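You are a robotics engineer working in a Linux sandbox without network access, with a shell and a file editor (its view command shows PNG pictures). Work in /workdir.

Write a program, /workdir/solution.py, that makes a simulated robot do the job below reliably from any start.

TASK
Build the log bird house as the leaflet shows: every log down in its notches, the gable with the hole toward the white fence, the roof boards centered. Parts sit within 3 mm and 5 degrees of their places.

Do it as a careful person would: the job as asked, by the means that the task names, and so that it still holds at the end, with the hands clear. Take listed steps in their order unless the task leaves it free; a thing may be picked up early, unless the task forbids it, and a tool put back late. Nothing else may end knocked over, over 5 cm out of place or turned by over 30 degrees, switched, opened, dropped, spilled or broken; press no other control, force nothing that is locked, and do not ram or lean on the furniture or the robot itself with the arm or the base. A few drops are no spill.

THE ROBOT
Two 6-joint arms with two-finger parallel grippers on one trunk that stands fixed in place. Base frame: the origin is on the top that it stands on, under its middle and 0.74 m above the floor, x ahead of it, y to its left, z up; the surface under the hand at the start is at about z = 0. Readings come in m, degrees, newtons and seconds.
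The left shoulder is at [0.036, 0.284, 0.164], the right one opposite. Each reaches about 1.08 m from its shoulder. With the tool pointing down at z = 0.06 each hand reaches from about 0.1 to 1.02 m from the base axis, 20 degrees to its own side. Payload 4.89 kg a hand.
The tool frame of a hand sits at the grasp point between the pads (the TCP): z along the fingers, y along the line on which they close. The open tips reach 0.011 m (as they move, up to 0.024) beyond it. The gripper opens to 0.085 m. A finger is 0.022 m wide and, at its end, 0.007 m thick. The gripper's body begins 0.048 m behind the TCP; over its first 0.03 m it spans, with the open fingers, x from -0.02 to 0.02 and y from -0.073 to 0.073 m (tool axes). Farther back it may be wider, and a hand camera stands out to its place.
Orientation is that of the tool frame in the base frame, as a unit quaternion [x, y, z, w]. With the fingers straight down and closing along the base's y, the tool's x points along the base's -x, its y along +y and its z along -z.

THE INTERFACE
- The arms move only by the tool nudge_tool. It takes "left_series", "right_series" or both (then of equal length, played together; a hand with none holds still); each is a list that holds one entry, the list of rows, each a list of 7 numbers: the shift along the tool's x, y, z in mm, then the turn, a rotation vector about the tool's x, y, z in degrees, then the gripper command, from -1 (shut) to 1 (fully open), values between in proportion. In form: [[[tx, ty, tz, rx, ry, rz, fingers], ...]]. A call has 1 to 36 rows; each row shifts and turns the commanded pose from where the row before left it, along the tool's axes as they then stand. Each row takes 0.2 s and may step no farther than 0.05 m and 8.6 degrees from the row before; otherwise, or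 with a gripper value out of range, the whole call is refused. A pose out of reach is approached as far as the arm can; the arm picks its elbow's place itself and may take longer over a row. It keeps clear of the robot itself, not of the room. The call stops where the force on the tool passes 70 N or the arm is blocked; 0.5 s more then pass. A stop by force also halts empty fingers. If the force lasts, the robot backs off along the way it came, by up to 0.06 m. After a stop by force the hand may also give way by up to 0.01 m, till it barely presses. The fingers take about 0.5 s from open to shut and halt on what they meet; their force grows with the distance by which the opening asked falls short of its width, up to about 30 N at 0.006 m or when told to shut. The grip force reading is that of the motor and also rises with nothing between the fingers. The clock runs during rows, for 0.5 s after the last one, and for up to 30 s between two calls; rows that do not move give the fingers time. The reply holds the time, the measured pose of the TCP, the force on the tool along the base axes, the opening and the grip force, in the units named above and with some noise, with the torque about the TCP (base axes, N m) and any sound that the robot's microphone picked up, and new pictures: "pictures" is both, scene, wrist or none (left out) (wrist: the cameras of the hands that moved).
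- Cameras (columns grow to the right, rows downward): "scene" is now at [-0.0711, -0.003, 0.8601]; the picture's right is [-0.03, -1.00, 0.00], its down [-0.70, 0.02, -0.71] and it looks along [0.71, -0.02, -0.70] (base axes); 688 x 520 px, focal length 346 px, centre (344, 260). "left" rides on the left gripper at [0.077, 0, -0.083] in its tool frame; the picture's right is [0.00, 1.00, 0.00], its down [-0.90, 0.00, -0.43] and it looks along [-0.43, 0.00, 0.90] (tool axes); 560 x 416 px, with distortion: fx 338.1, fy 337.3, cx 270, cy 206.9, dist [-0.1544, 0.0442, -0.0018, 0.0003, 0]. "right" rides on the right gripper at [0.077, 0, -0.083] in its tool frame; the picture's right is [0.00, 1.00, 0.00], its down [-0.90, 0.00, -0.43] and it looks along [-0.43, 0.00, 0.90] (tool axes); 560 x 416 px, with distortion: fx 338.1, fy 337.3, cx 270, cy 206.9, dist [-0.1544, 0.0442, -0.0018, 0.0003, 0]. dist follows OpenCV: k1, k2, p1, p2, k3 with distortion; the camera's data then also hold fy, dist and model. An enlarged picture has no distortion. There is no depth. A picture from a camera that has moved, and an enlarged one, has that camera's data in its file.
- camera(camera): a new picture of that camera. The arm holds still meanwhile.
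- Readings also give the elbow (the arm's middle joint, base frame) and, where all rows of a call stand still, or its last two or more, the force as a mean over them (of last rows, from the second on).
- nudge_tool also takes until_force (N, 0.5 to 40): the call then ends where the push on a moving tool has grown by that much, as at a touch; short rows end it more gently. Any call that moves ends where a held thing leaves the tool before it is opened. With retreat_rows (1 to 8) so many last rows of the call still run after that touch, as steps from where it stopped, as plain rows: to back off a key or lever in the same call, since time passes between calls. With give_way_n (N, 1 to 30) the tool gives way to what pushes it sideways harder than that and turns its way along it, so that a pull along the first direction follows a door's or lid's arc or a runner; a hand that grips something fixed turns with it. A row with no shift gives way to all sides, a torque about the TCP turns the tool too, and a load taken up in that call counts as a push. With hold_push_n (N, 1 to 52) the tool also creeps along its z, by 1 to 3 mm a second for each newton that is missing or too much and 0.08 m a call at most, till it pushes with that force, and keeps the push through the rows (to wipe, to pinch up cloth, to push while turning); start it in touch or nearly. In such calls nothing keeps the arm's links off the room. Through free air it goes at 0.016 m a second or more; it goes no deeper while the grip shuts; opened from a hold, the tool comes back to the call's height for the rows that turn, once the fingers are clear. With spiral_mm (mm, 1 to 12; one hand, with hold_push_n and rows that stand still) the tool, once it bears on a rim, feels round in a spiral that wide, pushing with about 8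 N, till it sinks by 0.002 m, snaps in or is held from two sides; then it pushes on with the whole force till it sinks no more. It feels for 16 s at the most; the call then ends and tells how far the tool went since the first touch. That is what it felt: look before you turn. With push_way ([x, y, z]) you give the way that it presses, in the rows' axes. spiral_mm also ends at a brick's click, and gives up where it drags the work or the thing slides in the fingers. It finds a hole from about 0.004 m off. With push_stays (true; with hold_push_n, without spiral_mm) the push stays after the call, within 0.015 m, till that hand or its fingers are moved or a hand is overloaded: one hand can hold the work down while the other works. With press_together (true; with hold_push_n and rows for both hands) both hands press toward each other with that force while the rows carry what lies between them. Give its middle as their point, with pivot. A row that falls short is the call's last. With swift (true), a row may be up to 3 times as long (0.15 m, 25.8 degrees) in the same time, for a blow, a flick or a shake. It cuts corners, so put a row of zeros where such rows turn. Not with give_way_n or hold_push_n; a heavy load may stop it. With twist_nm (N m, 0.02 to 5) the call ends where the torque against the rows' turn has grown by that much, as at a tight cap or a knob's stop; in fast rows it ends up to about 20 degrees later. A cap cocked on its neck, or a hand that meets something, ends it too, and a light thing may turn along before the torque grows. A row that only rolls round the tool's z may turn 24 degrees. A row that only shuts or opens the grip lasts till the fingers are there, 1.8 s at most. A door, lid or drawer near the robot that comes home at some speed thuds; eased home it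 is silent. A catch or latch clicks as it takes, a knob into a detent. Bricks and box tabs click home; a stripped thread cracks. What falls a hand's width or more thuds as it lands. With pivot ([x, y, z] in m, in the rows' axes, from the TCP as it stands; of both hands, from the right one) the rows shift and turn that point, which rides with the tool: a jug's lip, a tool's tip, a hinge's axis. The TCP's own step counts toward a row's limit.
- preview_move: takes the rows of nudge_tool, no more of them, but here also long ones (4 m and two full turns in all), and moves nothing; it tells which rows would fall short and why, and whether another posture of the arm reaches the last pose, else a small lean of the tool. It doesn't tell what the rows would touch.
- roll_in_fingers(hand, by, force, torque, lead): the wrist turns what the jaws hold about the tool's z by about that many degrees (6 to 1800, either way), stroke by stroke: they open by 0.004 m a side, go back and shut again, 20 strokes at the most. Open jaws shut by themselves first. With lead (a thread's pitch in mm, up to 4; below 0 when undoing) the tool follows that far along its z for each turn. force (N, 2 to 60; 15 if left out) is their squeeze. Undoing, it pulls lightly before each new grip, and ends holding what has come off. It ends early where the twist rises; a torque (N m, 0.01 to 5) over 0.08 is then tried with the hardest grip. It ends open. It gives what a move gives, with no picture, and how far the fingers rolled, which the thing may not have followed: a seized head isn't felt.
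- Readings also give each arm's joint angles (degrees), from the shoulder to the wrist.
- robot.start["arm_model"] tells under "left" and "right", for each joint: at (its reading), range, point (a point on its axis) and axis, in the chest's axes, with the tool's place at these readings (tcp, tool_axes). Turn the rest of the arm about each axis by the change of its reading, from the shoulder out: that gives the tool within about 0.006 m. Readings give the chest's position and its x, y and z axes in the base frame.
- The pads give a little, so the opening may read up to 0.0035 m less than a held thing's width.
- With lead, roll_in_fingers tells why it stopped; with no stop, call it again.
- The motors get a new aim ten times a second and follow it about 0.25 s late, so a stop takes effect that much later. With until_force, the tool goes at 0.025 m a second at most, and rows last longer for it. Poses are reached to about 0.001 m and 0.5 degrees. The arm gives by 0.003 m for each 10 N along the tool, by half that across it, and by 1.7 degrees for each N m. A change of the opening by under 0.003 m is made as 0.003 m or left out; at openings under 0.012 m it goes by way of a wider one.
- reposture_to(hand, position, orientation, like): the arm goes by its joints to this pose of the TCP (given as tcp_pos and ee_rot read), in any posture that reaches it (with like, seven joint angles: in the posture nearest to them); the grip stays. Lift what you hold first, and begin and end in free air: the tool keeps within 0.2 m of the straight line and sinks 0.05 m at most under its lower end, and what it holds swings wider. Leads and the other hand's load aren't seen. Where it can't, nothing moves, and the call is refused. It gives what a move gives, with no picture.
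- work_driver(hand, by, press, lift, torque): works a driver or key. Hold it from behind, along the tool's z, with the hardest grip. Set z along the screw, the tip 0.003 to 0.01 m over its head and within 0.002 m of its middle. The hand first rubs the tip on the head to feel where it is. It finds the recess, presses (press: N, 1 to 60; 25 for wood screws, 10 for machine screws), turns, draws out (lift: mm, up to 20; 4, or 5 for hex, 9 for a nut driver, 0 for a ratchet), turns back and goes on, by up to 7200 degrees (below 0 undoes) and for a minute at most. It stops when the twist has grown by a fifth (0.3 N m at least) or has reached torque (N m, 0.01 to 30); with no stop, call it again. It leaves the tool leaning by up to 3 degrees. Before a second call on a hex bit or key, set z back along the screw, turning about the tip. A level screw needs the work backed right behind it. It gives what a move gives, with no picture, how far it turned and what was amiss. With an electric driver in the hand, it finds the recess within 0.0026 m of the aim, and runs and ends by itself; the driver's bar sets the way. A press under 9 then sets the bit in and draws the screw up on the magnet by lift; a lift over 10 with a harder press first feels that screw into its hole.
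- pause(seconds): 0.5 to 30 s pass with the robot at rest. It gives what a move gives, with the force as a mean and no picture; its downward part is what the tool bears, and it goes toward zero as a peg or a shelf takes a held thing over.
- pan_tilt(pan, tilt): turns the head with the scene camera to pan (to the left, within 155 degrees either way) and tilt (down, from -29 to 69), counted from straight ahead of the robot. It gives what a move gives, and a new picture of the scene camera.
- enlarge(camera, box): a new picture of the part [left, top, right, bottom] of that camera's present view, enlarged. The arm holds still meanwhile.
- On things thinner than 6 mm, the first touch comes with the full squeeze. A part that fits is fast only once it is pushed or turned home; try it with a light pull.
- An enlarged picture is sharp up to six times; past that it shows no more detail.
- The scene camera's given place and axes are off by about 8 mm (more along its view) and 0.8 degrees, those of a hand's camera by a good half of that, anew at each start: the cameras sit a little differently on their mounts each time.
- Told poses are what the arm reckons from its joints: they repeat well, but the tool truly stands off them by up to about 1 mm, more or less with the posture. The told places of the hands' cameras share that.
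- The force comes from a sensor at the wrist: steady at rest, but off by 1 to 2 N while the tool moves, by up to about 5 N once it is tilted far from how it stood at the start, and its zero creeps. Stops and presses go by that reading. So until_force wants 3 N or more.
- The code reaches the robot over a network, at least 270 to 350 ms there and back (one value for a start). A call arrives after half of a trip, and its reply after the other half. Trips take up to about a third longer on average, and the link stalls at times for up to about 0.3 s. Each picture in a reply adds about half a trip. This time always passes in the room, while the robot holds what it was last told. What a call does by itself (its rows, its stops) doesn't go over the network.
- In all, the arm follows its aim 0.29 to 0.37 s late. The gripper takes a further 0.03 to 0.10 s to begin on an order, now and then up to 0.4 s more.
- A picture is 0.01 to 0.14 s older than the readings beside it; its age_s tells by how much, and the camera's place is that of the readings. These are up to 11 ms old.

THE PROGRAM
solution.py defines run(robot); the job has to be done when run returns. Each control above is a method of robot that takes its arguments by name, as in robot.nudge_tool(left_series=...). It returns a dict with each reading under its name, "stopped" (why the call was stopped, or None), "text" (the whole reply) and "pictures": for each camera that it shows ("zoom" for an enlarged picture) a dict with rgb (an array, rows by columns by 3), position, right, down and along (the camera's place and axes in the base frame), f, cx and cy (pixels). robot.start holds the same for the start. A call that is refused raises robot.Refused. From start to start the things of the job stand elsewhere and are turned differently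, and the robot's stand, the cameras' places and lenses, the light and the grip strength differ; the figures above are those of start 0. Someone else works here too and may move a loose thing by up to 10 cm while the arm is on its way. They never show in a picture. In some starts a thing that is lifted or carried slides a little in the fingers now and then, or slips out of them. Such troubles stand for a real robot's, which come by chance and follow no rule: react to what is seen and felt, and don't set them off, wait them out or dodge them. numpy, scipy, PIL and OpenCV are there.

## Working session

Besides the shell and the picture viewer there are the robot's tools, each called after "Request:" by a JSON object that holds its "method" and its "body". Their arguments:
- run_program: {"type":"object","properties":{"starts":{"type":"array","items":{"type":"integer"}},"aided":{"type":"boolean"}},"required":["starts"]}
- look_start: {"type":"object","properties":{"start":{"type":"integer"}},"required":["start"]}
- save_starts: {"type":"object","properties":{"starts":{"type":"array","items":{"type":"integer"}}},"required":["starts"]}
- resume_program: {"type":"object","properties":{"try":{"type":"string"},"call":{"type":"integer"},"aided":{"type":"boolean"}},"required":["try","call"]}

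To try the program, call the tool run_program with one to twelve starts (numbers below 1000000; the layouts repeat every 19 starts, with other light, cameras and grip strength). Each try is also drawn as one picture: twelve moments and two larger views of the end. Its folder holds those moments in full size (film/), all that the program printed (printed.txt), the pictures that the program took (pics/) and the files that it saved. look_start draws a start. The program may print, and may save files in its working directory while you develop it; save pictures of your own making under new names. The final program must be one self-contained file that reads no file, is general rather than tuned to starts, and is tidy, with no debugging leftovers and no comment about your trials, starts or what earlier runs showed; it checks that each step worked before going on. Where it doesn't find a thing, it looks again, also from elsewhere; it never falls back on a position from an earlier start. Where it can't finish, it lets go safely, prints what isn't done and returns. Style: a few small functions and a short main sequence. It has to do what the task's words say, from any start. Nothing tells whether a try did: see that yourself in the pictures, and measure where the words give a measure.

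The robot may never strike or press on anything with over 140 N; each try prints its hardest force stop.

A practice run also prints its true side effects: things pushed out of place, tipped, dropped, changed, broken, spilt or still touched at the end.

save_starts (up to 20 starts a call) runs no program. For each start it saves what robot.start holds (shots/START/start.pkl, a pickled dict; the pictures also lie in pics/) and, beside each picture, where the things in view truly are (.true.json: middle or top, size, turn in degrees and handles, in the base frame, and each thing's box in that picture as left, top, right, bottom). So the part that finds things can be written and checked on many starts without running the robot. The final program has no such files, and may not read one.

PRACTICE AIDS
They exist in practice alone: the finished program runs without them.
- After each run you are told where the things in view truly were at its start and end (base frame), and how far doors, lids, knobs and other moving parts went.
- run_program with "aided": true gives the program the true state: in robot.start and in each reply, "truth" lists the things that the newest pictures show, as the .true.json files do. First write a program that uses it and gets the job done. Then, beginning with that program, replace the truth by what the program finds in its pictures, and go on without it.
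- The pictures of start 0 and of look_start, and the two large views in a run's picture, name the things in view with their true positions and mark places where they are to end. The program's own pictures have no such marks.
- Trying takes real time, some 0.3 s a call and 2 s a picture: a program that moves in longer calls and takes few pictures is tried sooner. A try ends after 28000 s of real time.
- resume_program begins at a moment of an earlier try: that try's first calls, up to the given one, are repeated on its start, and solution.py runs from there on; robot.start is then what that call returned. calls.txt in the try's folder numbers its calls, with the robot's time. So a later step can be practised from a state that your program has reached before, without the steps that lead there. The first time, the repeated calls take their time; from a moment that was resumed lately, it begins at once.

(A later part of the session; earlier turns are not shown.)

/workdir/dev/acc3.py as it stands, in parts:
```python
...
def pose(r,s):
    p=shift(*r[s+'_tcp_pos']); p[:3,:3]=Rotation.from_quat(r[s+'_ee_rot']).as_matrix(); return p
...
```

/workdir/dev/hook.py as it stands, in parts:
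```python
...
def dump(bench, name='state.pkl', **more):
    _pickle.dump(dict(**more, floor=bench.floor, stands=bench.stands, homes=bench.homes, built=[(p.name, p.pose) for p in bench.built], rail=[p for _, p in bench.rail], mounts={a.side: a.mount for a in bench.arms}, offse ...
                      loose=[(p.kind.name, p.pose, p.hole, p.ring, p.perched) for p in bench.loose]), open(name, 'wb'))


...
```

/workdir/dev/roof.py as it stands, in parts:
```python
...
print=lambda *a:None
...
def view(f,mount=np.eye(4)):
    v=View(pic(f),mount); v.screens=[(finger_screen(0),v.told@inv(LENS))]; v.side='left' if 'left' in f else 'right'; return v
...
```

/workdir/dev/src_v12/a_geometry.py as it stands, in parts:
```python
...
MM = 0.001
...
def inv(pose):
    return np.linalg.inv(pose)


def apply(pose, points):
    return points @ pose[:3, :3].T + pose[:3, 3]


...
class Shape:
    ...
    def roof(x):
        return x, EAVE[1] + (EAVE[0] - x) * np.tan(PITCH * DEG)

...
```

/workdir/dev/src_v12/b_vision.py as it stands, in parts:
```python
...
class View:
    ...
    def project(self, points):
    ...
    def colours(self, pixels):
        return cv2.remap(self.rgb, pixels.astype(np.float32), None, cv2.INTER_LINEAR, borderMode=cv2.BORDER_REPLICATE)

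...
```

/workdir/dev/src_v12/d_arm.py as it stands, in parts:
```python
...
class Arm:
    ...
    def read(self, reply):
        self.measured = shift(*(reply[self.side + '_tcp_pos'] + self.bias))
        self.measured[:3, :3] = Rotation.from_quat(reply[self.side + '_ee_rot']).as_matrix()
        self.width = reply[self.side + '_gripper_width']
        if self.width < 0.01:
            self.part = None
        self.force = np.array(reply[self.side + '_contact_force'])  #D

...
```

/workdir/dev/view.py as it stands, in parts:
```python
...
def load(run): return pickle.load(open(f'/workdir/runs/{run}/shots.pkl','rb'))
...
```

```bash
cd /workdir; cat src/a_geometry.py; cat src/d_arm.py
```

```text
"""Builds the log bird house.

The hand cameras find the parts by fitting their shapes to the edges in the pictures. A box model of the
room keeps arms and hands clear and decides which hand takes a part and how. Lengths are in metres.
"""
import collections
import copy
import functools
import itertools

import cv2
import numpy as np
from scipy.ndimage import maximum_filter, minimum_filter
from scipy.optimize import least_squares
from scipy.sparse.csgraph import shortest_path
from scipy.spatial import ConvexHull
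from scipy.spatial.transform import Rotation

MM = 0.001
DEG = np.pi / 180
STEP_UNITS = np.repeat([MM, DEG], 3)


class Trouble(Exception):
    """A step that didn't work."""


# ---------------------------------------------------------------- poses (4 x 4 matrices)

def shift(x=0.0, y=0.0, z=0.0):
    pose = np.eye(4)
    pose[:3, 3] = x, y, z
    return pose


def twist(v):
    """The pose of a shift v[:3] and a rotation vector v[3:]."""
    pose = shift(*v[:3])
    pose[:3, :3] = cv2.Rodrigues(np.array(v[3:], float))[0]
    return pose


def untwist(pose):
    return np.r_[pose[:3, 3], Rotation.from_matrix(pose[:3, :3]).as_rotvec()]


def turn(axis, degrees):
    return twist(np.eye(6)[3 + 'xyz'.index(axis)] * degrees * DEG)


def inv(pose):
    return np.linalg.inv(pose)


def apply(pose, points):
    return points @ pose[:3, :3].T + pose[:3, 3]


def apply_each(poses, points):
    return points @ poses[:, :3, :3].transpose(0, 2, 1) + poses[:, None, :3, 3]


def moved(frame, bodies):
    """Bodies are pairs of a shape and its pose."""
    return [(shape, frame @ pose) for shape, pose in bodies]


def unit(v):
    return v / np.linalg.norm(v, axis=-1, keepdims=True)


def level(pose):
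    """The nearest pose that stands upright on the table."""
    return shift(*pose[:2, 3]) @ turn('z', np.arctan2(pose[1, 0], pose[0, 0]) / DEG)


def between(a, b, step):
    """Poses on the straight way from a to b, about a step apart."""
    v = untwist(inv(a) @ b)
    count = 1 + int((np.linalg.norm(v[:3]) + 0.3 * np.linalg.norm(v[3:])) / step)
    return [a @ twist(v * (k + 1) / count) for k in range(count)]


def gap(a, b):
    """Distance and angle (degrees) between two poses."""
    cosine = ((a[:3, :3] * b[:3, :3]).sum() - 1) / 2
    return np.linalg.norm(a[:3, 3] - b[:3, 3]), np.arccos(min(1, max(-1, cosine))) / DEG


# ---------------------------------------------------------------- shapes

def block(x, y, z):
    """The corners of a box, from its ranges in mm."""
    return np.array(list(itertools.product(x, y, z))) * MM


def plank(x, y, z, bevel):
    """The corners of a box with bevelled edges, from its ranges in mm."""
    return np.concatenate([block(*np.array([x, y, z]) + np.outer(1 - axis, (bevel, -bevel))) for axis in np.eye(3)])


def slab(outline):
    """The corners of an (x, z) outline in mm that is as thick as a log."""
    return np.array([(x, y, z) for x, z in outline for y in (-10, 10)]) * MM


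class Shape:
    """A union of convex solids, with points along its edges and with boxes around it."""

    def __init__(self, solids, step=2.5 * MM, one_box=True):
        self.solids, self.step = solids, step
        groups = [np.concatenate(solids)] if one_box else solids
        self.boxes = [((g.max(0) + g.min(0)) / 2, np.ptp(g, axis=0) / 2) for g in groups]

    def crate(self):
        """The shape of the boxes, with a little to spare."""
        return Shape([middle + (half + 2 * MM) * block(*[(-1000, 1000)] * 3) for middle, half in self.boxes])

    def faces(self):
        faces = [np.unique(ConvexHull(s).equations.round(7), axis=0) for s in self.solids]
        most = max(map(len, faces))
        return np.array([np.r_[f, f[[0] * (most - len(f))]] for f in faces], np.float32)

    def edges(self):
        """Rows of a point, the edge's direction and the normals of the two faces that meet there."""
        edges = np.array([row for solid in self.solids for row in self.edge_points(ConvexHull(solid))])
        for own, other in ((2, 3), (3, 2)):
            normal = edges[:, own]
            beyond = edges[:, 0] + unit(np.cross(np.cross(normal, edges[:, other]), normal)) * 0.2 * MM
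            runs_on = self.holds(beyond - normal * 0.02 * MM) & ~self.holds(beyond + normal * 0.02 * MM)
            edges = edges[~runs_on]
        return edges

    def skin(self):
        """Points on the boxes, about a centimetre apart."""
        points = []
        for middle, half in self.boxes:
            grid = np.array(list(itertools.product(*[np.linspace(-1, 1, 2 + int(h / 0.007)) for h in half])))
            points.append(middle + half * grid[abs(grid).max(1) == 1])
        return np.concatenate(points)

    def edge_points(self, hull):
        for i, neighbours in enumerate(hull.neighbors):
            for j in neighbours[neighbours > i]:
                first, second = hull.equations[[i, j], :3]
                if first @ second < 0.98:
                    a, b = hull.points[np.intersect1d(hull.simplices[i], hull.simplices[j])]
                    count = int(round(np.linalg.norm(b - a) / self.step))
                    for k in range(count):
                        yield a + (b - a) * (k + 0.5) / count, unit(b - a), first, second

    def heights(self, points):
        return np.tensordot(points.astype(np.float32), self.faces[..., :3], (-1, -1)) + self.faces[..., 3]

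    def holds(self, points):
        return (self.heights(points).max(-1) < 0).any(-1)

    def cover(self, points, eye):
        """The share of the way from each point to the eye at which the shape ends; zero where it isn't in the way."""
        near, far = self.heights(points) + 0.05 * MM, self.heights(eye)
        share = near / (near - far + 1e-12)
        enter = np.where(near > 0, np.where(far < 0, share, 2), 0).max(-1)
        leave = np.where(far > 0, np.where(near < 0, share, -1), 1).min(-1)
        return (leave * (enter < leave)).max(-1)


def edges_of(bodies):
    return np.concatenate([shape.edges @ pose[:3, :3].T + np.outer([1, 0, 0, 0], pose[:3, 3]) for shape, pose in bodies])


def log_shape(length, notch, bottom=-11):
    """An eight-sided log along x, with a notch above and below near either end."""
    def piece(*rings):
        return np.array([(x, sy * y, max(sz * z, bottom)) for x, ring in rings for y, z in ring
                         for sy in (-1, 1) for sz in (-1, 1)]) * MM

    full, eased, neck = [(10, 5.9), (5, 10.8)], [(10, 4.9), (5, 9.8)], [(10, 4.8), (9.2, 5.5)]
    inner, outer, end = notch - 10.6, notch + 10.6, length / 2
    solids = [piece((-inner, eased), (1 - inner, full), (inner - 1, full), (inner, eased))]
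    for s in (-1, 1):
        solids.append(piece((s * inner, neck), (s * outer, neck)))
        solids.append(piece((s * outer, eased), (s * (outer + 1), full), (s * (end - 1), full), (s * end, eased)))
    return Shape(solids)


def gable_shape():
    """A gable along x; the origin is in the middle of its base."""
    def roof(x):
        return x, EAVE[1] + (EAVE[0] - x) * np.tan(PITCH * DEG)

    half = [[(84, 0), (84, 18.9), (78.3, 18.9), EAVE, (EAVE[0], 0)],
            [(EAVE[0], 0), EAVE, roof(55.6), (55.6, 0)],
            [(55.6, 5.4), roof(55.6), roof(34.4), (34.4, 5.4)],
            [(34.4, 0), roof(34.4), roof(11.6), (10.6, 60.5), (10.6, 0)]]
    middle = slab([(-10.6, 0), (10.6, 0), (10.6, RIDGE_SEAT), (-10.6, RIDGE_SEAT)])
    return Shape([middle] + [slab([(s * x, z) for x, z in outline]) for outline in half for s in (-1, 1)], one_box=False)


def fence_shape():
    posts = [block((125.5, 130.5), (y - 2.5, y + 2.5), (22, 38)) for y in range(-75, 76, 25)]
    return Shape([block((125, 131), (-80, 80), (38, 43))] + posts)


EAVE, PITCH, RIDGE_SEAT = (73.9, 12.9), 38.0, 52.5
SHORT, LONG, GABLE = log_shape(150, 45), log_shape(180, 60), gable_shape()
BOARD = Shape([plank((-90, 90), (-19, 19), (-4.5, 4.5), 0.75)])

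# The floor's origin is under the middle of the house, and its x points to the fence.
FLOOR = [(Shape([plank((-100, 135), (-90, 90), (0, 22), 1.5)]), shift()), (fence_shape(), shift())]
FLOOR += [(log_shape(180, 60, bottom=0), shift(0, y * MM, 22 * MM)) for y in (-45, 45)]

# A stand's origin is under the middle of its card's lower edge, and the card leans toward its x.
STAND = [(Shape([block((0, 3), (-208, 208), (0, 306))], 8 * MM), shift(z=3 * MM) @ turn('y', 30)),
         (Shape([block((0, 195), (-208, 208), (0, 3))], 8 * MM), shift())]

# The porch rail's origin is under its inner edge; a post stands on it.
RAIL_TOP = [(Shape([block((400, 950), (-162, 0), (89, 90))], 10 * MM), shift())]
RAIL = [(Shape([block((-500, 1500), (-162, 0), (0, 90)), block((950, 1150), (-162, -20), (90, 1000))], one_box=False), shift())]
TABLE = [(Shape([block((-500, 1500), (-1500, 1500), (-500, 0))]), shift())]


# ---------------------------------------------------------------- an arm

class Arm:
    """One arm: its moves, its camera and what it holds (part, at the pose hold within the tool's frame)."""

    def __init__(self, robot, side):
        self.robot, self.side = robot, side
        self.rest = pointing(0.48, 0.28 * SIDES[side], 0.5)
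        self.mount, self.offset, self.bias = np.eye(4), np.zeros(3), np.zeros(3)
        self.asked = WIDE_OPEN
        self.part = self.hold = None
        self.read(robot.start)
        self.pose = self.measured

    def read(self, reply):
        self.measured = shift(*(reply[self.side + '_tcp_pos'] + self.bias))
        self.measured[:3, :3] = Rotation.from_quat(reply[self.side + '_ee_rot']).as_matrix()
        self.width = reply[self.side + '_gripper_width']
        if self.width < 0.01:
            self.part = None
        self.force = np.array(reply[self.side + '_contact_force'])  #D

    def nudge(self, steps, **options):
        rows = [[*map(float, step / STEP_UNITS), 2 * self.asked / WIDE_OPEN - 1] for step in steps]
        return self.robot.nudge_tool(**{self.side + '_series': [rows]}, **options)

    def play(self, poses, **options):
        """Runs through the poses, one to a row. Tells why it stopped short, if it did."""
        for first in range(0, len(poses), 36):
            chain = [self.pose, *poses[first:first + 36]]
            reply = self.nudge([untwist(inv(a) @ b) for a, b in zip(chain, chain[1:])], pictures='none', **options)
            self.read(reply)
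            self.pose = self.measured if reply['stopped'] or gap(self.measured, chain[-1])[0] > 0.012 else chain[-1]
            if reply['stopped']:
                return reply['stopped']
        return None

    def rows_to(self, start, goal, pace):
        """Poses from start to goal that begin and end gently."""
        fine = blend(self.side, start, goal, np.linspace(0, 1, 13))
        count = int(np.ceil(12 * max(effort(a, b, pace) for a, b in zip(fine, fine[1:])) + 1.05))
        weights = np.r_[0.3, 0.7, np.ones(count - 3), 0.7, 0.3] if count > 2 else np.ones(count)
        return list(blend(self.side, start, goal, np.cumsum(weights) / weights.sum()))

    def follow(self, *goals, pace=1.0, **options):
        stops = [self.pose, *goals]
        return self.play([pose for a, b in zip(stops, stops[1:]) for pose in self.rows_to(a, b, pace)], **options)

    def grip(self, opening):
        self.asked = min(opening, WIDE_OPEN)
        self.play([self.pose])

    def look(self):
        """A view from the hand. Its camera's place tells the tool's pose more steadily than the readings do."""
        reply = self.nudge([np.zeros(6)], pictures='wrist')
        view = View(reply['pictures'][self.side], self.mount, self.offset)
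        self.pose = view.told @ inv(LENS)
        self.bias = self.pose[:3, 3] - reply[self.side + '_tcp_pos']
        self.read(reply)
        view.screens = [(finger_screen(round(self.width / MM)), self.pose)]
        return view

    def boxes(self, pose):
        load = [(self.part.kind.shape, pose @ self.hold)] if self.part else []
        return arm_boxes(self.side, pose, self.width) + boxes_of(load)

    def room(self, poses, boxes):
        """The room that is left around the arm, its fingers and what they hold."""
        room = arm_clearance(self.side, poses, boxes)
        near = room > -0.02
        tips = shape_clearance(fingers(round(max(self.asked, self.width) / MM)), poses[near], boxes)
        if self.part:
            tips = np.minimum(tips, shape_clearance(self.part.kind.shape, poses[near] @ self.hold, boxes))
        room[near] = np.minimum(room[near], tips - 3 * MM)
        return room

    def route(self, goal, boxes):
        """The stops on a good way to a goal; where the usual stops don't do, others around both ends are tried."""
        stops, chance = [self.pose, goal, self.rest], np.random.default_rng(0)
        for end in (self.pose, goal):
            stops += [shift(z=rise) @ end for rise in (0.04, 0.1, 0.18)]
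            for turned in blend(self.side, shift(z=0.04) @ end, self.rest, np.array([0.15, 0.35, 0.6])):
                stops += [turned, shift(*(turned - end)[:3, 3]) @ end]
        way = self.way_through(np.array(stops), boxes)
        for size in () if way else np.linspace(0.1, 1, 60):
            for end in (self.pose, goal):
                stops.append(shift(*size * chance.normal((0, 0, 0.1), 0.07)) @ end @ twist(np.r_[0, 0, 0, size * chance.normal(0, 0.35, 3)]))
        return way or self.way_through(np.array(stops), boxes)

    def way_through(self, stops, boxes):
        """The way from the first stop to the second that is short and well clear of the boxes; empty if there is none."""
        rooms = self.room(stops, boxes)
        free = (rooms > 0) | (np.arange(len(stops)) < 2)
        stops, rooms, angles = stops[free], rooms[free], rolls(self.side, stops[free])
        rows = np.array([[effort(a, b, 1) for a in stops] for b in stops]) + abs(angles - angles[:, None]) / (16 * DEG)
        costs, known = 3 + rows, set()
        while len(known) < 500:
            before, way = shortest_path(costs, directed=False, indices=1, return_predecessors=True)[1], [0]
            while before[way[-1]] >= 0:
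                way.append(before[way[-1]])
            legs = {(min(leg), max(leg)) for leg in zip(way, way[1:])} - known
            if not legs:
                return list(stops[way[1:]])
            for i, j in legs:
                room = self.room(blend(self.side, stops[i], stops[j], np.linspace(0, 1, 4 + int(2 * rows[i, j]))), boxes)
                passable = room.min() > min(0, rooms[[i, j]].min() - 2 * MM)
                costs[i, j] = costs[j, i] = passable * (3 + rows[i, j] * (1 + 6 * np.mean((1 - room / PLENTY) ** 2)))
            known |= legs
        return []


def effort(a, b, pace):
    """How many rows it takes from one pose to another."""
    distance, angle = gap(a, b)
    return max(distance / (0.045 * pace), angle / 8)
```

```bash
cd /workdir; cat > dev/t_ring3.py <<'EOF'
exec(open('/workdir/dev/roof.py').read().split('for run in sys.argv')[0])
import pickle
from PIL import Image, ImageDraw
R=pickle.load(open('/workdir/v/ring1.pkl','rb'))+pickle.load(open('/workdir/v/ring2.pkl','rb'))
E=sorted([r for r in R if r[2].startswith('entr') and r[3]<0.33],key=lambda r:r[6])[:16]
P=sorted([r for r in R if r[2].startswith('plain') and r[3]<0.33],key=lambda r:-r[6])[:8]
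tiles=[]
for r in E+P:
    v=view(r[1]); g=r[7]
    face=np.sign(apply(inv(g), v.pose[:3, 3])[1])
    xs,zs=np.meshgrid(np.linspace(-40,40,200),np.linspace(62,-2,160))
    pts=np.stack([xs,np.full_like(xs,10*face),zs],-1)*MM
    im=Image.fromarray(v.colours(v.project(apply(g,pts))).clip(0,255).astype(np.uint8))
    ImageDraw.Draw(im).text((2,2),'%s %s c%.2f r%.2f d%.2f'%(r[0][9:],r[2][0],r[4],r[6],r[3]),fill=(255,0,0))
    tiles.append(np.array(im))
Image.fromarray(np.concatenate([np.concatenate(tiles[i:i+6],1) for i in range(0,24,6)],0)).save('/workdir/v/a.png')
EOF
python3 dev/t_ring3.py
```

```text
(no output)
```

View /workdir/v/a.png

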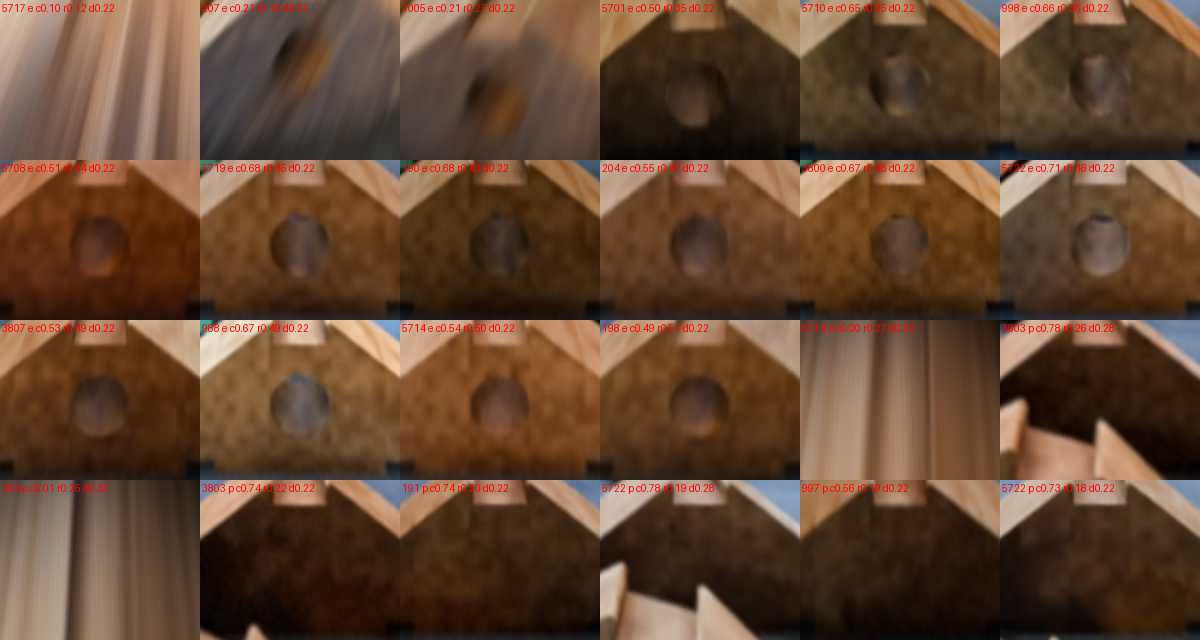

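```bash
cd /workdir; cat > dev/t_ring4.py <<'EOF'
exec(open('/workdir/dev/roof.py').read().split('for run in sys.argv')[0])
import pickle
R=pickle.load(open('/workdir/v/ring1.pkl','rb'))+pickle.load(open('/workdir/v/ring2.pkl','rb'))
out=[]
for r in R:
    v=view(r[1]); g=r[7]
    face=np.sign(apply(inv(g), v.pose[:3, 3])[1])
    around=np.linspace(0,2*np.pi,48,endpoint=False)
    rings=np.array([[(q*np.cos(a),10*face,27.6+q*np.sin(a)) for a in around] for q in np.arange(0,23)])*MM
    out.append((r[0][9:],r[2][0],r[3],r[4],r[6],v.colours(v.project(apply(g,rings)))))
pickle.dump(out,open('/workdir/v/ring4.pkl','wb'))
EOF
python3 dev/t_ring4.py
cat > dev/t_ring5.py <<'EOF'
import pickle,numpy as np
R=[r for r in pickle.load(open('/workdir/v/ring4.pkl','rb')) if r[2]<0.33 and r[3]>0.3]
def d(c,a,b,off=15): return np.linalg.norm(np.log(c[a]+off)-np.log(c[b]+off),axis=-1)
M={'old':lambda c:np.median(d(c,9,15)),
 '10-14':lambda c:np.median(d(c,10,14)),
 '10-14 minus':lambda c:np.median(d(c,10,14))-np.median(d(c,15,19)),
 '10-14 ratio':lambda c:np.median(d(c,10,14))/np.median(d(c,15,19)),
 '9-15 ratio':lambda c:np.median(d(c,9,15))/np.median(d(c,14,20)),
 '9-14 ratio':lambda c:np.median(d(c,9,14))/np.median(d(c,14,19)),
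 '10-14 ratio mean':lambda c:np.mean(d(c,10,14))/np.mean(d(c,15,19)),
 '10-14 ratio+':lambda c:np.median(d(c,10,14))/(np.median(d(c,15,19))+0.02),
 '10-14 ratio15':lambda c:np.median(d(c,10,14))/(np.median(d(c,14,18))),
}
for k,f in M.items():
    e=sorted((round(float(f(r[5])),2),r[0]) for r in R if r[1]=='e'); p=sorted((round(float(f(r[5])),2),r[0]) for r in R if r[1]=='p')
    print(k,len(e),len(p),e[:5],p[-5:],'ratio %.2f'%(e[0][0]/p[-1][0]),'med',e[len(e)//2][0],p[len(p)//2][0])
EOF
python3 dev/t_ring5.py
```

```text
old 67 59 [(0.34, '5701'), (0.36, '5710'), (0.38, '998'), (0.44, '5708'), (0.46, '190')] [(0.19, '997'), (0.19, '998'), (0.21, '5722'), (0.22, '3803'), (0.27, '3803')] ratio 1.26 med 0.75 0.14
10-14 67 59 [(0.18, '5701'), (0.32, '5710'), (0.34, '3811'), (0.34, '998'), (0.39, '5721')] [(0.16, '3803'), (0.16, '5720'), (0.16, '5722'), (0.17, '5703'), (0.24, '3803')] ratio 0.75 med 0.71 0.11
10-14 minus 67 59 [(0.02, '5701'), (0.13, '3811'), (0.18, '5710'), (0.24, '998'), (0.26, '3800')] [(0.05, '190'), (0.05, '5722'), (0.05, '993'), (0.06, '5722'), (0.09, '3803')] ratio 0.22 med 0.57 -0.0
10-14 ratio 67 59 [(1.11, '5701'), (1.61, '3811'), (2.34, '5710'), (2.42, '3800'), (2.49, '191')] [(1.48, '190'), (1.51, '5717'), (1.56, '3803'), (1.67, '5722'), (1.67, '993')] ratio 0.66 med 5.1 1.05
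9-15 ratio 67 59 [(1.48, '5701'), (1.86, '3811'), (2.19, '5708'), (2.26, '3805'), (2.37, '3807')] [(1.49, '3815'), (1.58, '201'), (1.72, '5722'), (1.82, '5722'), (1.86, '1005')] ratio 0.80 med 4.53 1.05
9-14 ratio 67 59 [(1.06, '5701'), (1.87, '3811'), (1.98, '3805'), (2.18, '3800'), (2.25, '3807')] [(1.52, '1005'), (1.52, '998'), (1.56, '3802'), (1.57, '5722'), (1.6, '3803')] ratio 0.66 med 4.59 1.05
10-14 ratio mean 67 59 [(0.79, '5701'), (1.02, '3811'), (2.07, '191'), (2.07, '3800'), (2.08, '3805')] [(1.24, '988'), (1.27, '998'), (1.32, '201'), (1.32, '5717'), (1.41, '1005')] ratio 0.56 med 4.74 0.98
10-14 ratio+ 67 59 [(0.99, '5701'), (1.47, '3811'), (2.04, '5710'), (2.18, '3800'), (2.27, '191')] [(1.22, '5722'), (1.24, '190'), (1.29, '993'), (1.38, '3803'), (1.38, '5722')] ratio 0.72 med 4.47 0.88
10-14 ratio15 67 59 [(0.79, '5701'), (1.65, '3811'), (2.0, '995'), (2.29, '3800'), (2.37, '3805')] [(1.51, '5717'), (1.54, '5720'), (1.59, '993'), (1.6, '5722'), (1.66, '998')] ratio 0.48 med 4.96 1.01
```

```bash
cd /workdir; diff -r src dev/src_v12 && echo same; cat dev/ed.py; cat dev/build.py; cat src/c_robot.py | head -80; cat dev/pp.py
```

```text
same
def sub(path, old, new):
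    p='/workdir/src/'+path; s=open(p).read(); assert s.count(old)==1,(path,old,s.count(old)); open(p,'w').write(s.replace(old,new))
def between(path,a,b,new):
    p='/workdir/src/'+path; s=open(p).read(); i=s.index(a); j=s.index(b,i) if b else len(s); open(p,'w').write(s[:i]+new+s[j:])
import sys,glob,re
parts=sys.argv[1:]
src=sorted(glob.glob('/workdir/src/*.py'))
if parts and len(parts[0])==1: src=[f for f in src if f.split('/')[-1][0]<=parts[0]]; parts=parts[1:]
text=''.join(open(f).read() for f in src+['/workdir/dev/%s.py'%p for p in parts])
if not parts: text=''.join(l for l in text.splitlines(True) if not l.rstrip().endswith('#D'))
open('/workdir/solution.py','w').write(text)


# ---------------------------------------------------------------- the robot's build

SIDES = {'left': 1, 'right': -1}
WIDE_OPEN = 0.085
DOWN = np.diag([-1.0, 1.0, -1.0, 1.0])
LENS = shift(0.077, 0, -0.083) @ turn('y', -25.5) @ turn('z', 90)
WRIST, UPPER_ARM, FOREARM = 0.242, 0.425, 0.392
UP = np.array([0.0, 0.0, 1.0])
PLENTY = 0.03

PALM = Shape([block((-20, 20), (-73, 73), (-90, -48)), block((-55, -30), (-18, 18), (-127, -88)),
              block((35, 102), (-18, 18), (-125, -78))], one_box=False)


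def pointing(x, y, z, yaw=0, tilt=0, lean=0):
    """A tool's pose; with no tilt or lean its fingers point straight down."""
    return shift(x, y, z) @ turn('z', yaw) @ turn('y', tilt) @ turn('x', lean) @ DOWN


def fingertip(width):
    """How far the tips reach beyond the tool's origin."""
    return np.sqrt(0.057 ** 2 - (width / 2 - 0.0055) ** 2) - 0.0327


@functools.lru_cache(None)
def fingers(millimetres):
    half, tip = millimetres / 2, fingertip(millimetres * MM) / MM
    pieces = (11, 8, 0, 10), (14, 13, 10, 22), (14, 19, 22, 34), (17, 33, 34, tip + 48)
    return Shape([block((-broad, broad), (s * half, s * (half + thick)), (tip - near, tip - far))
                  for broad, thick, near, far in pieces for s in (-1, 1)], one_box=False)


@functools.lru_cache(None)
def finger_screen(millimetres):
    """A little more than what the fingers hide from a camera."""
    half, tip = millimetres / 2, fingertip(millimetres * MM) / MM
    pads = [np.r_[block((-13, 13), (s * (half - 1.5), s * (half + 11)), (tip + 2,)),
                  block((-16, 16), (s * (half - 1.5), s * (half + 19)), (tip - 40,))] for s in (-1, 1)]
    knuckles = [np.r_[block((-17, 17), (s * (half - 1.5), s * (half + 27)), (tip - 35,)),
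                      block((-22, 22), (s * 4, s * 73), (-52, -90))] for s in (-1, 1)]
    return Shape(pads + knuckles)


def arm_axes(side, place, way):
    """The arm's base and wrist, and its directions ahead, inward and along the wrist, for a tool's place and z."""
    s = SIDES[side]
    base, wrist = np.array([0.06, 0.42 * s, 0.164]), place - WRIST * way
    x, y, _ = (wrist - base).T
    heading = np.arctan2(y, x) + s * np.arcsin(np.minimum(0.134 / np.hypot(x, y), 1))
    ahead = np.column_stack([np.cos(heading), np.sin(heading), 0 * x])
    leftward = np.cross(UP, ahead)
    return base, wrist, ahead, -s * leftward, unit(np.cross(way, leftward))


def rolls(side, poses):
    """The angle of the last joint."""
    x, z = poses[:, :3, 0], poses[:, :3, 2]
    along = arm_axes(side, poses[:, :3, 3], z)[4]
    return np.arctan2((x * np.cross(z, along)).sum(1), -(x * along).sum(1))


def links(side, poses):
    """The arm's links as capsules (from, to, radius) for tool poses, and how far within easy reach these are."""
    z = poses[:, :3, 2]
    base, wrist, ahead, inward, along = arm_axes(side, poses[:, :3, 3], z)
    hinge = wrist - 0.1 * along
    out, up = ((hinge - base) * ahead).sum(1), hinge[:, 2] - base[2]
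    span = np.hypot(out, up)
    lean = np.arctan2(out, up) - np.arccos(np.minimum((UPPER_ARM ** 2 + span ** 2 - FOREARM ** 2) / (2 * UPPER_ARM * span), 1))
    upper = ahead * np.sin(lean)[:, None] + UP * np.cos(lean)[:, None]
    shoulder = base + 0.138 * inward
    elbow = base + 0.007 * inward + UPPER_ARM * upper
    below = 0.03 * (ahead * np.cos(lean)[:, None] - UP * np.sin(lean)[:, None])
    corners = [shoulder + below + way * 0.036 * inward for way in (-1, 1)]
    bulge = shoulder + 0.405 * upper
    capsules = [(corner, corner + 0.44 * upper, 0.032) for corner in corners]
    capsules += [(bulge + 0.008 * inward, bulge + 0.028 * inward, 0.085)]
    capsules += [(shoulder, shoulder + 0.42 * upper, 0.058), (shoulder - 0.1 * inward, shoulder + 0.04 * inward, 0.06),
# montage of a run's own pictures: RUN cols scale first last
import sys,glob,json; sys.path.insert(0,'/workdir/dev')
from view import *
run=sys.argv[1]; a,b=map(int,sys.argv[4:6]); T={int(l.split()[0]):l.split()[1] for l in open(f'/workdir/runs/{run}/calls.txt')}
fs=sorted(glob.glob(f'/workdir/runs/{run}/pics/*_[lr]*.png'),key=lambda f:int(f.split('/')[-1].split('_')[0])); ims=[]
for f in fs:
    k=int(f.split('/')[-1].split('_')[0])
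    if a<=k<=b:
        im=cv2.imread(f)[:,:,::-1].copy(); cv2.putText(im,'%s %ss'%(f.split('/')[-1][:-4],T.get(k,'')),(5,28),0,0.9,(255,255,0),2); ims.append(im)
print(len(ims)); mont(ims,int(sys.argv[2]),scale=float(sys.argv[3]))
```

```bash
cd /workdir; ls runs | tail -30; ls runs/029_start5718 runs/029_start5718/pics | head -40; cat runs/029_start5718/printed.txt | head -30; cat runs/029_start5714/printed.txt | head -30; cat dev/roof.py | head -40
```

```text
026_start3813
026_start3815
026_start3817
027_start5700
027_start5701
027_start5702
027_start5703
027_start5704
027_start5705
027_start5706
027_start5707
027_start5708
027_start5709
027_start5710
027_start5711
028_start5701
028_start5707
028_start5710
029_start5712
029_start5713
029_start5714
029_start5715
029_start5716
029_start5717
029_start5718
029_start5719
029_start5720
029_start5721
029_start5722
029_start5723
runs/029_start5718:
calls.txt
film
film.png
pics
printed.txt
solution.py

runs/029_start5718/pics:
000_left.json
000_left.png
000_right.json
000_right.png
000_scene.json
000_scene.png
002_left.json
002_left.png
007_right.json
007_right.png
012_left.json
012_left.png
016_right.json
016_right.png
020_left.json
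020_left.png
022_left.json
022_left.png
025_left.json
025_left.png
028_left.json
028_left.png
030_left.json
030_left.png
033_left.json
033_left.png
037_right.json
037_right.png
040_right.json
040_right.png
042_right.json
Looking again: the short log is not where it was.
Looking again: the short log is not where it was.
Looking again: the short log is not where it was.
Looking again: the short log is not where it was.
Looking again: the short log is not where it was.
The bird house is built.
Looking again: the part slipped out of the right hand.
Looking again: no long log is found.
Looking again: no long log is found.
Looking again: no long log is found.
Looking again: no long log is found.
Looking again: the long log is not where it was.
Looking again: no long log is found.
Looking again: the long log is not where it was.
Looking again: no long log is found.
Looking again: no long log is found.
Looking again: no long log is found.
Looking again: no long log is found.
Stopped: too many tries have failed.
Not done: ridge log, lower roof board, lower roof board, upper roof board, upper roof board.
# measures the four roof boards against the floor in the last three close views of a run (any build; needs only pics/)
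exec(open('/workdir/dev/svy.py').read())
import glob,builtins
from PIL import Image
np.set_printoptions(precision=1,suppress=True,linewidth=200)
print=lambda *a:None
def pic(f):
    d=json.load(open(f[:-4]+'.json')); d={k:(np.array(v) if isinstance(v,list) else v) for k,v in d.items()}; d['rgb']=np.array(Image.open(f).convert('RGB')); return d
def view(f,mount=np.eye(4)):
    v=View(pic(f),mount); v.screens=[(finger_screen(0),v.told@inv(LENS))]; v.side='left' if 'left' in f else 'right'; return v
places=[p for s in STEPS for p in s]; ims=[]
for run in sys.argv[1:]:
    n=int(run.split('start')[1]); fs=sorted(glob.glob(f'/workdir/runs/{run}/pics/*_[lr]*.png'),key=lambda f:int(f.split('/')[-1].split('_')[0]))
    floor=floor_of(n); mid=apply(floor,UP*0.05); near=[]
    for f in fs[::-1][:14]:
        v=view(f); d=np.linalg.norm(v.pose[:3,3]-mid)
        if 0.3<d<0.62 and unit(mid-v.pose[:3,3])@v.pose[:3,2]>0.93 and len(near)<3: near.append(v)
    house=FLOOR+[(p.kind.shape,p.pose) for p in places if p.kind is not ROOF_BOARD]; roof=[p for p in places if p.kind is ROOF_BOARD]
    for v in near:
        whole=Fit([v],house+[(BOARD,p.pose) for p in roof],floor,(15,15,8,1,1,3))
        fit=Fit([v],house,whole.pose,(3,3,3,0.7,0.7,1),moved(whole.pose,[(BOARD,p.pose) for p in roof]))
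        v.pose=floor@inv(fit.pose)@v.pose; v.m=fit.match
    out=[];fits=[]
    for p in roof:
        others=moved(floor,house+[(BOARD,q.pose) for q in roof if q is not p])
        fit=Fit(near,[(BOARD,shift())],floor@p.pose,(8,3,2,2,1,2),others); fits.append(fit)
        e=untwist(inv(floor@p.pose)@fit.pose)/STEP_UNITS; out.append('%.2f %s %.1f'%(fit.match,e[:3],np.linalg.norm(e[3:])))
    builtins.print(run,len(near),np.array([v.m*100 for v in near]).round(),' | '.join(out),flush=True)
    for v in near[1:2]+near[:1]:
        c=v.project(apply(floor,UP*0.1)).round().astype(int); im=cv2.getRectSubPix(v.rgb.clip(0,255).astype(np.uint8),(300,260),tuple(map(float,c))); ims.append(im)
mont(ims,6,scale=0.85)
```

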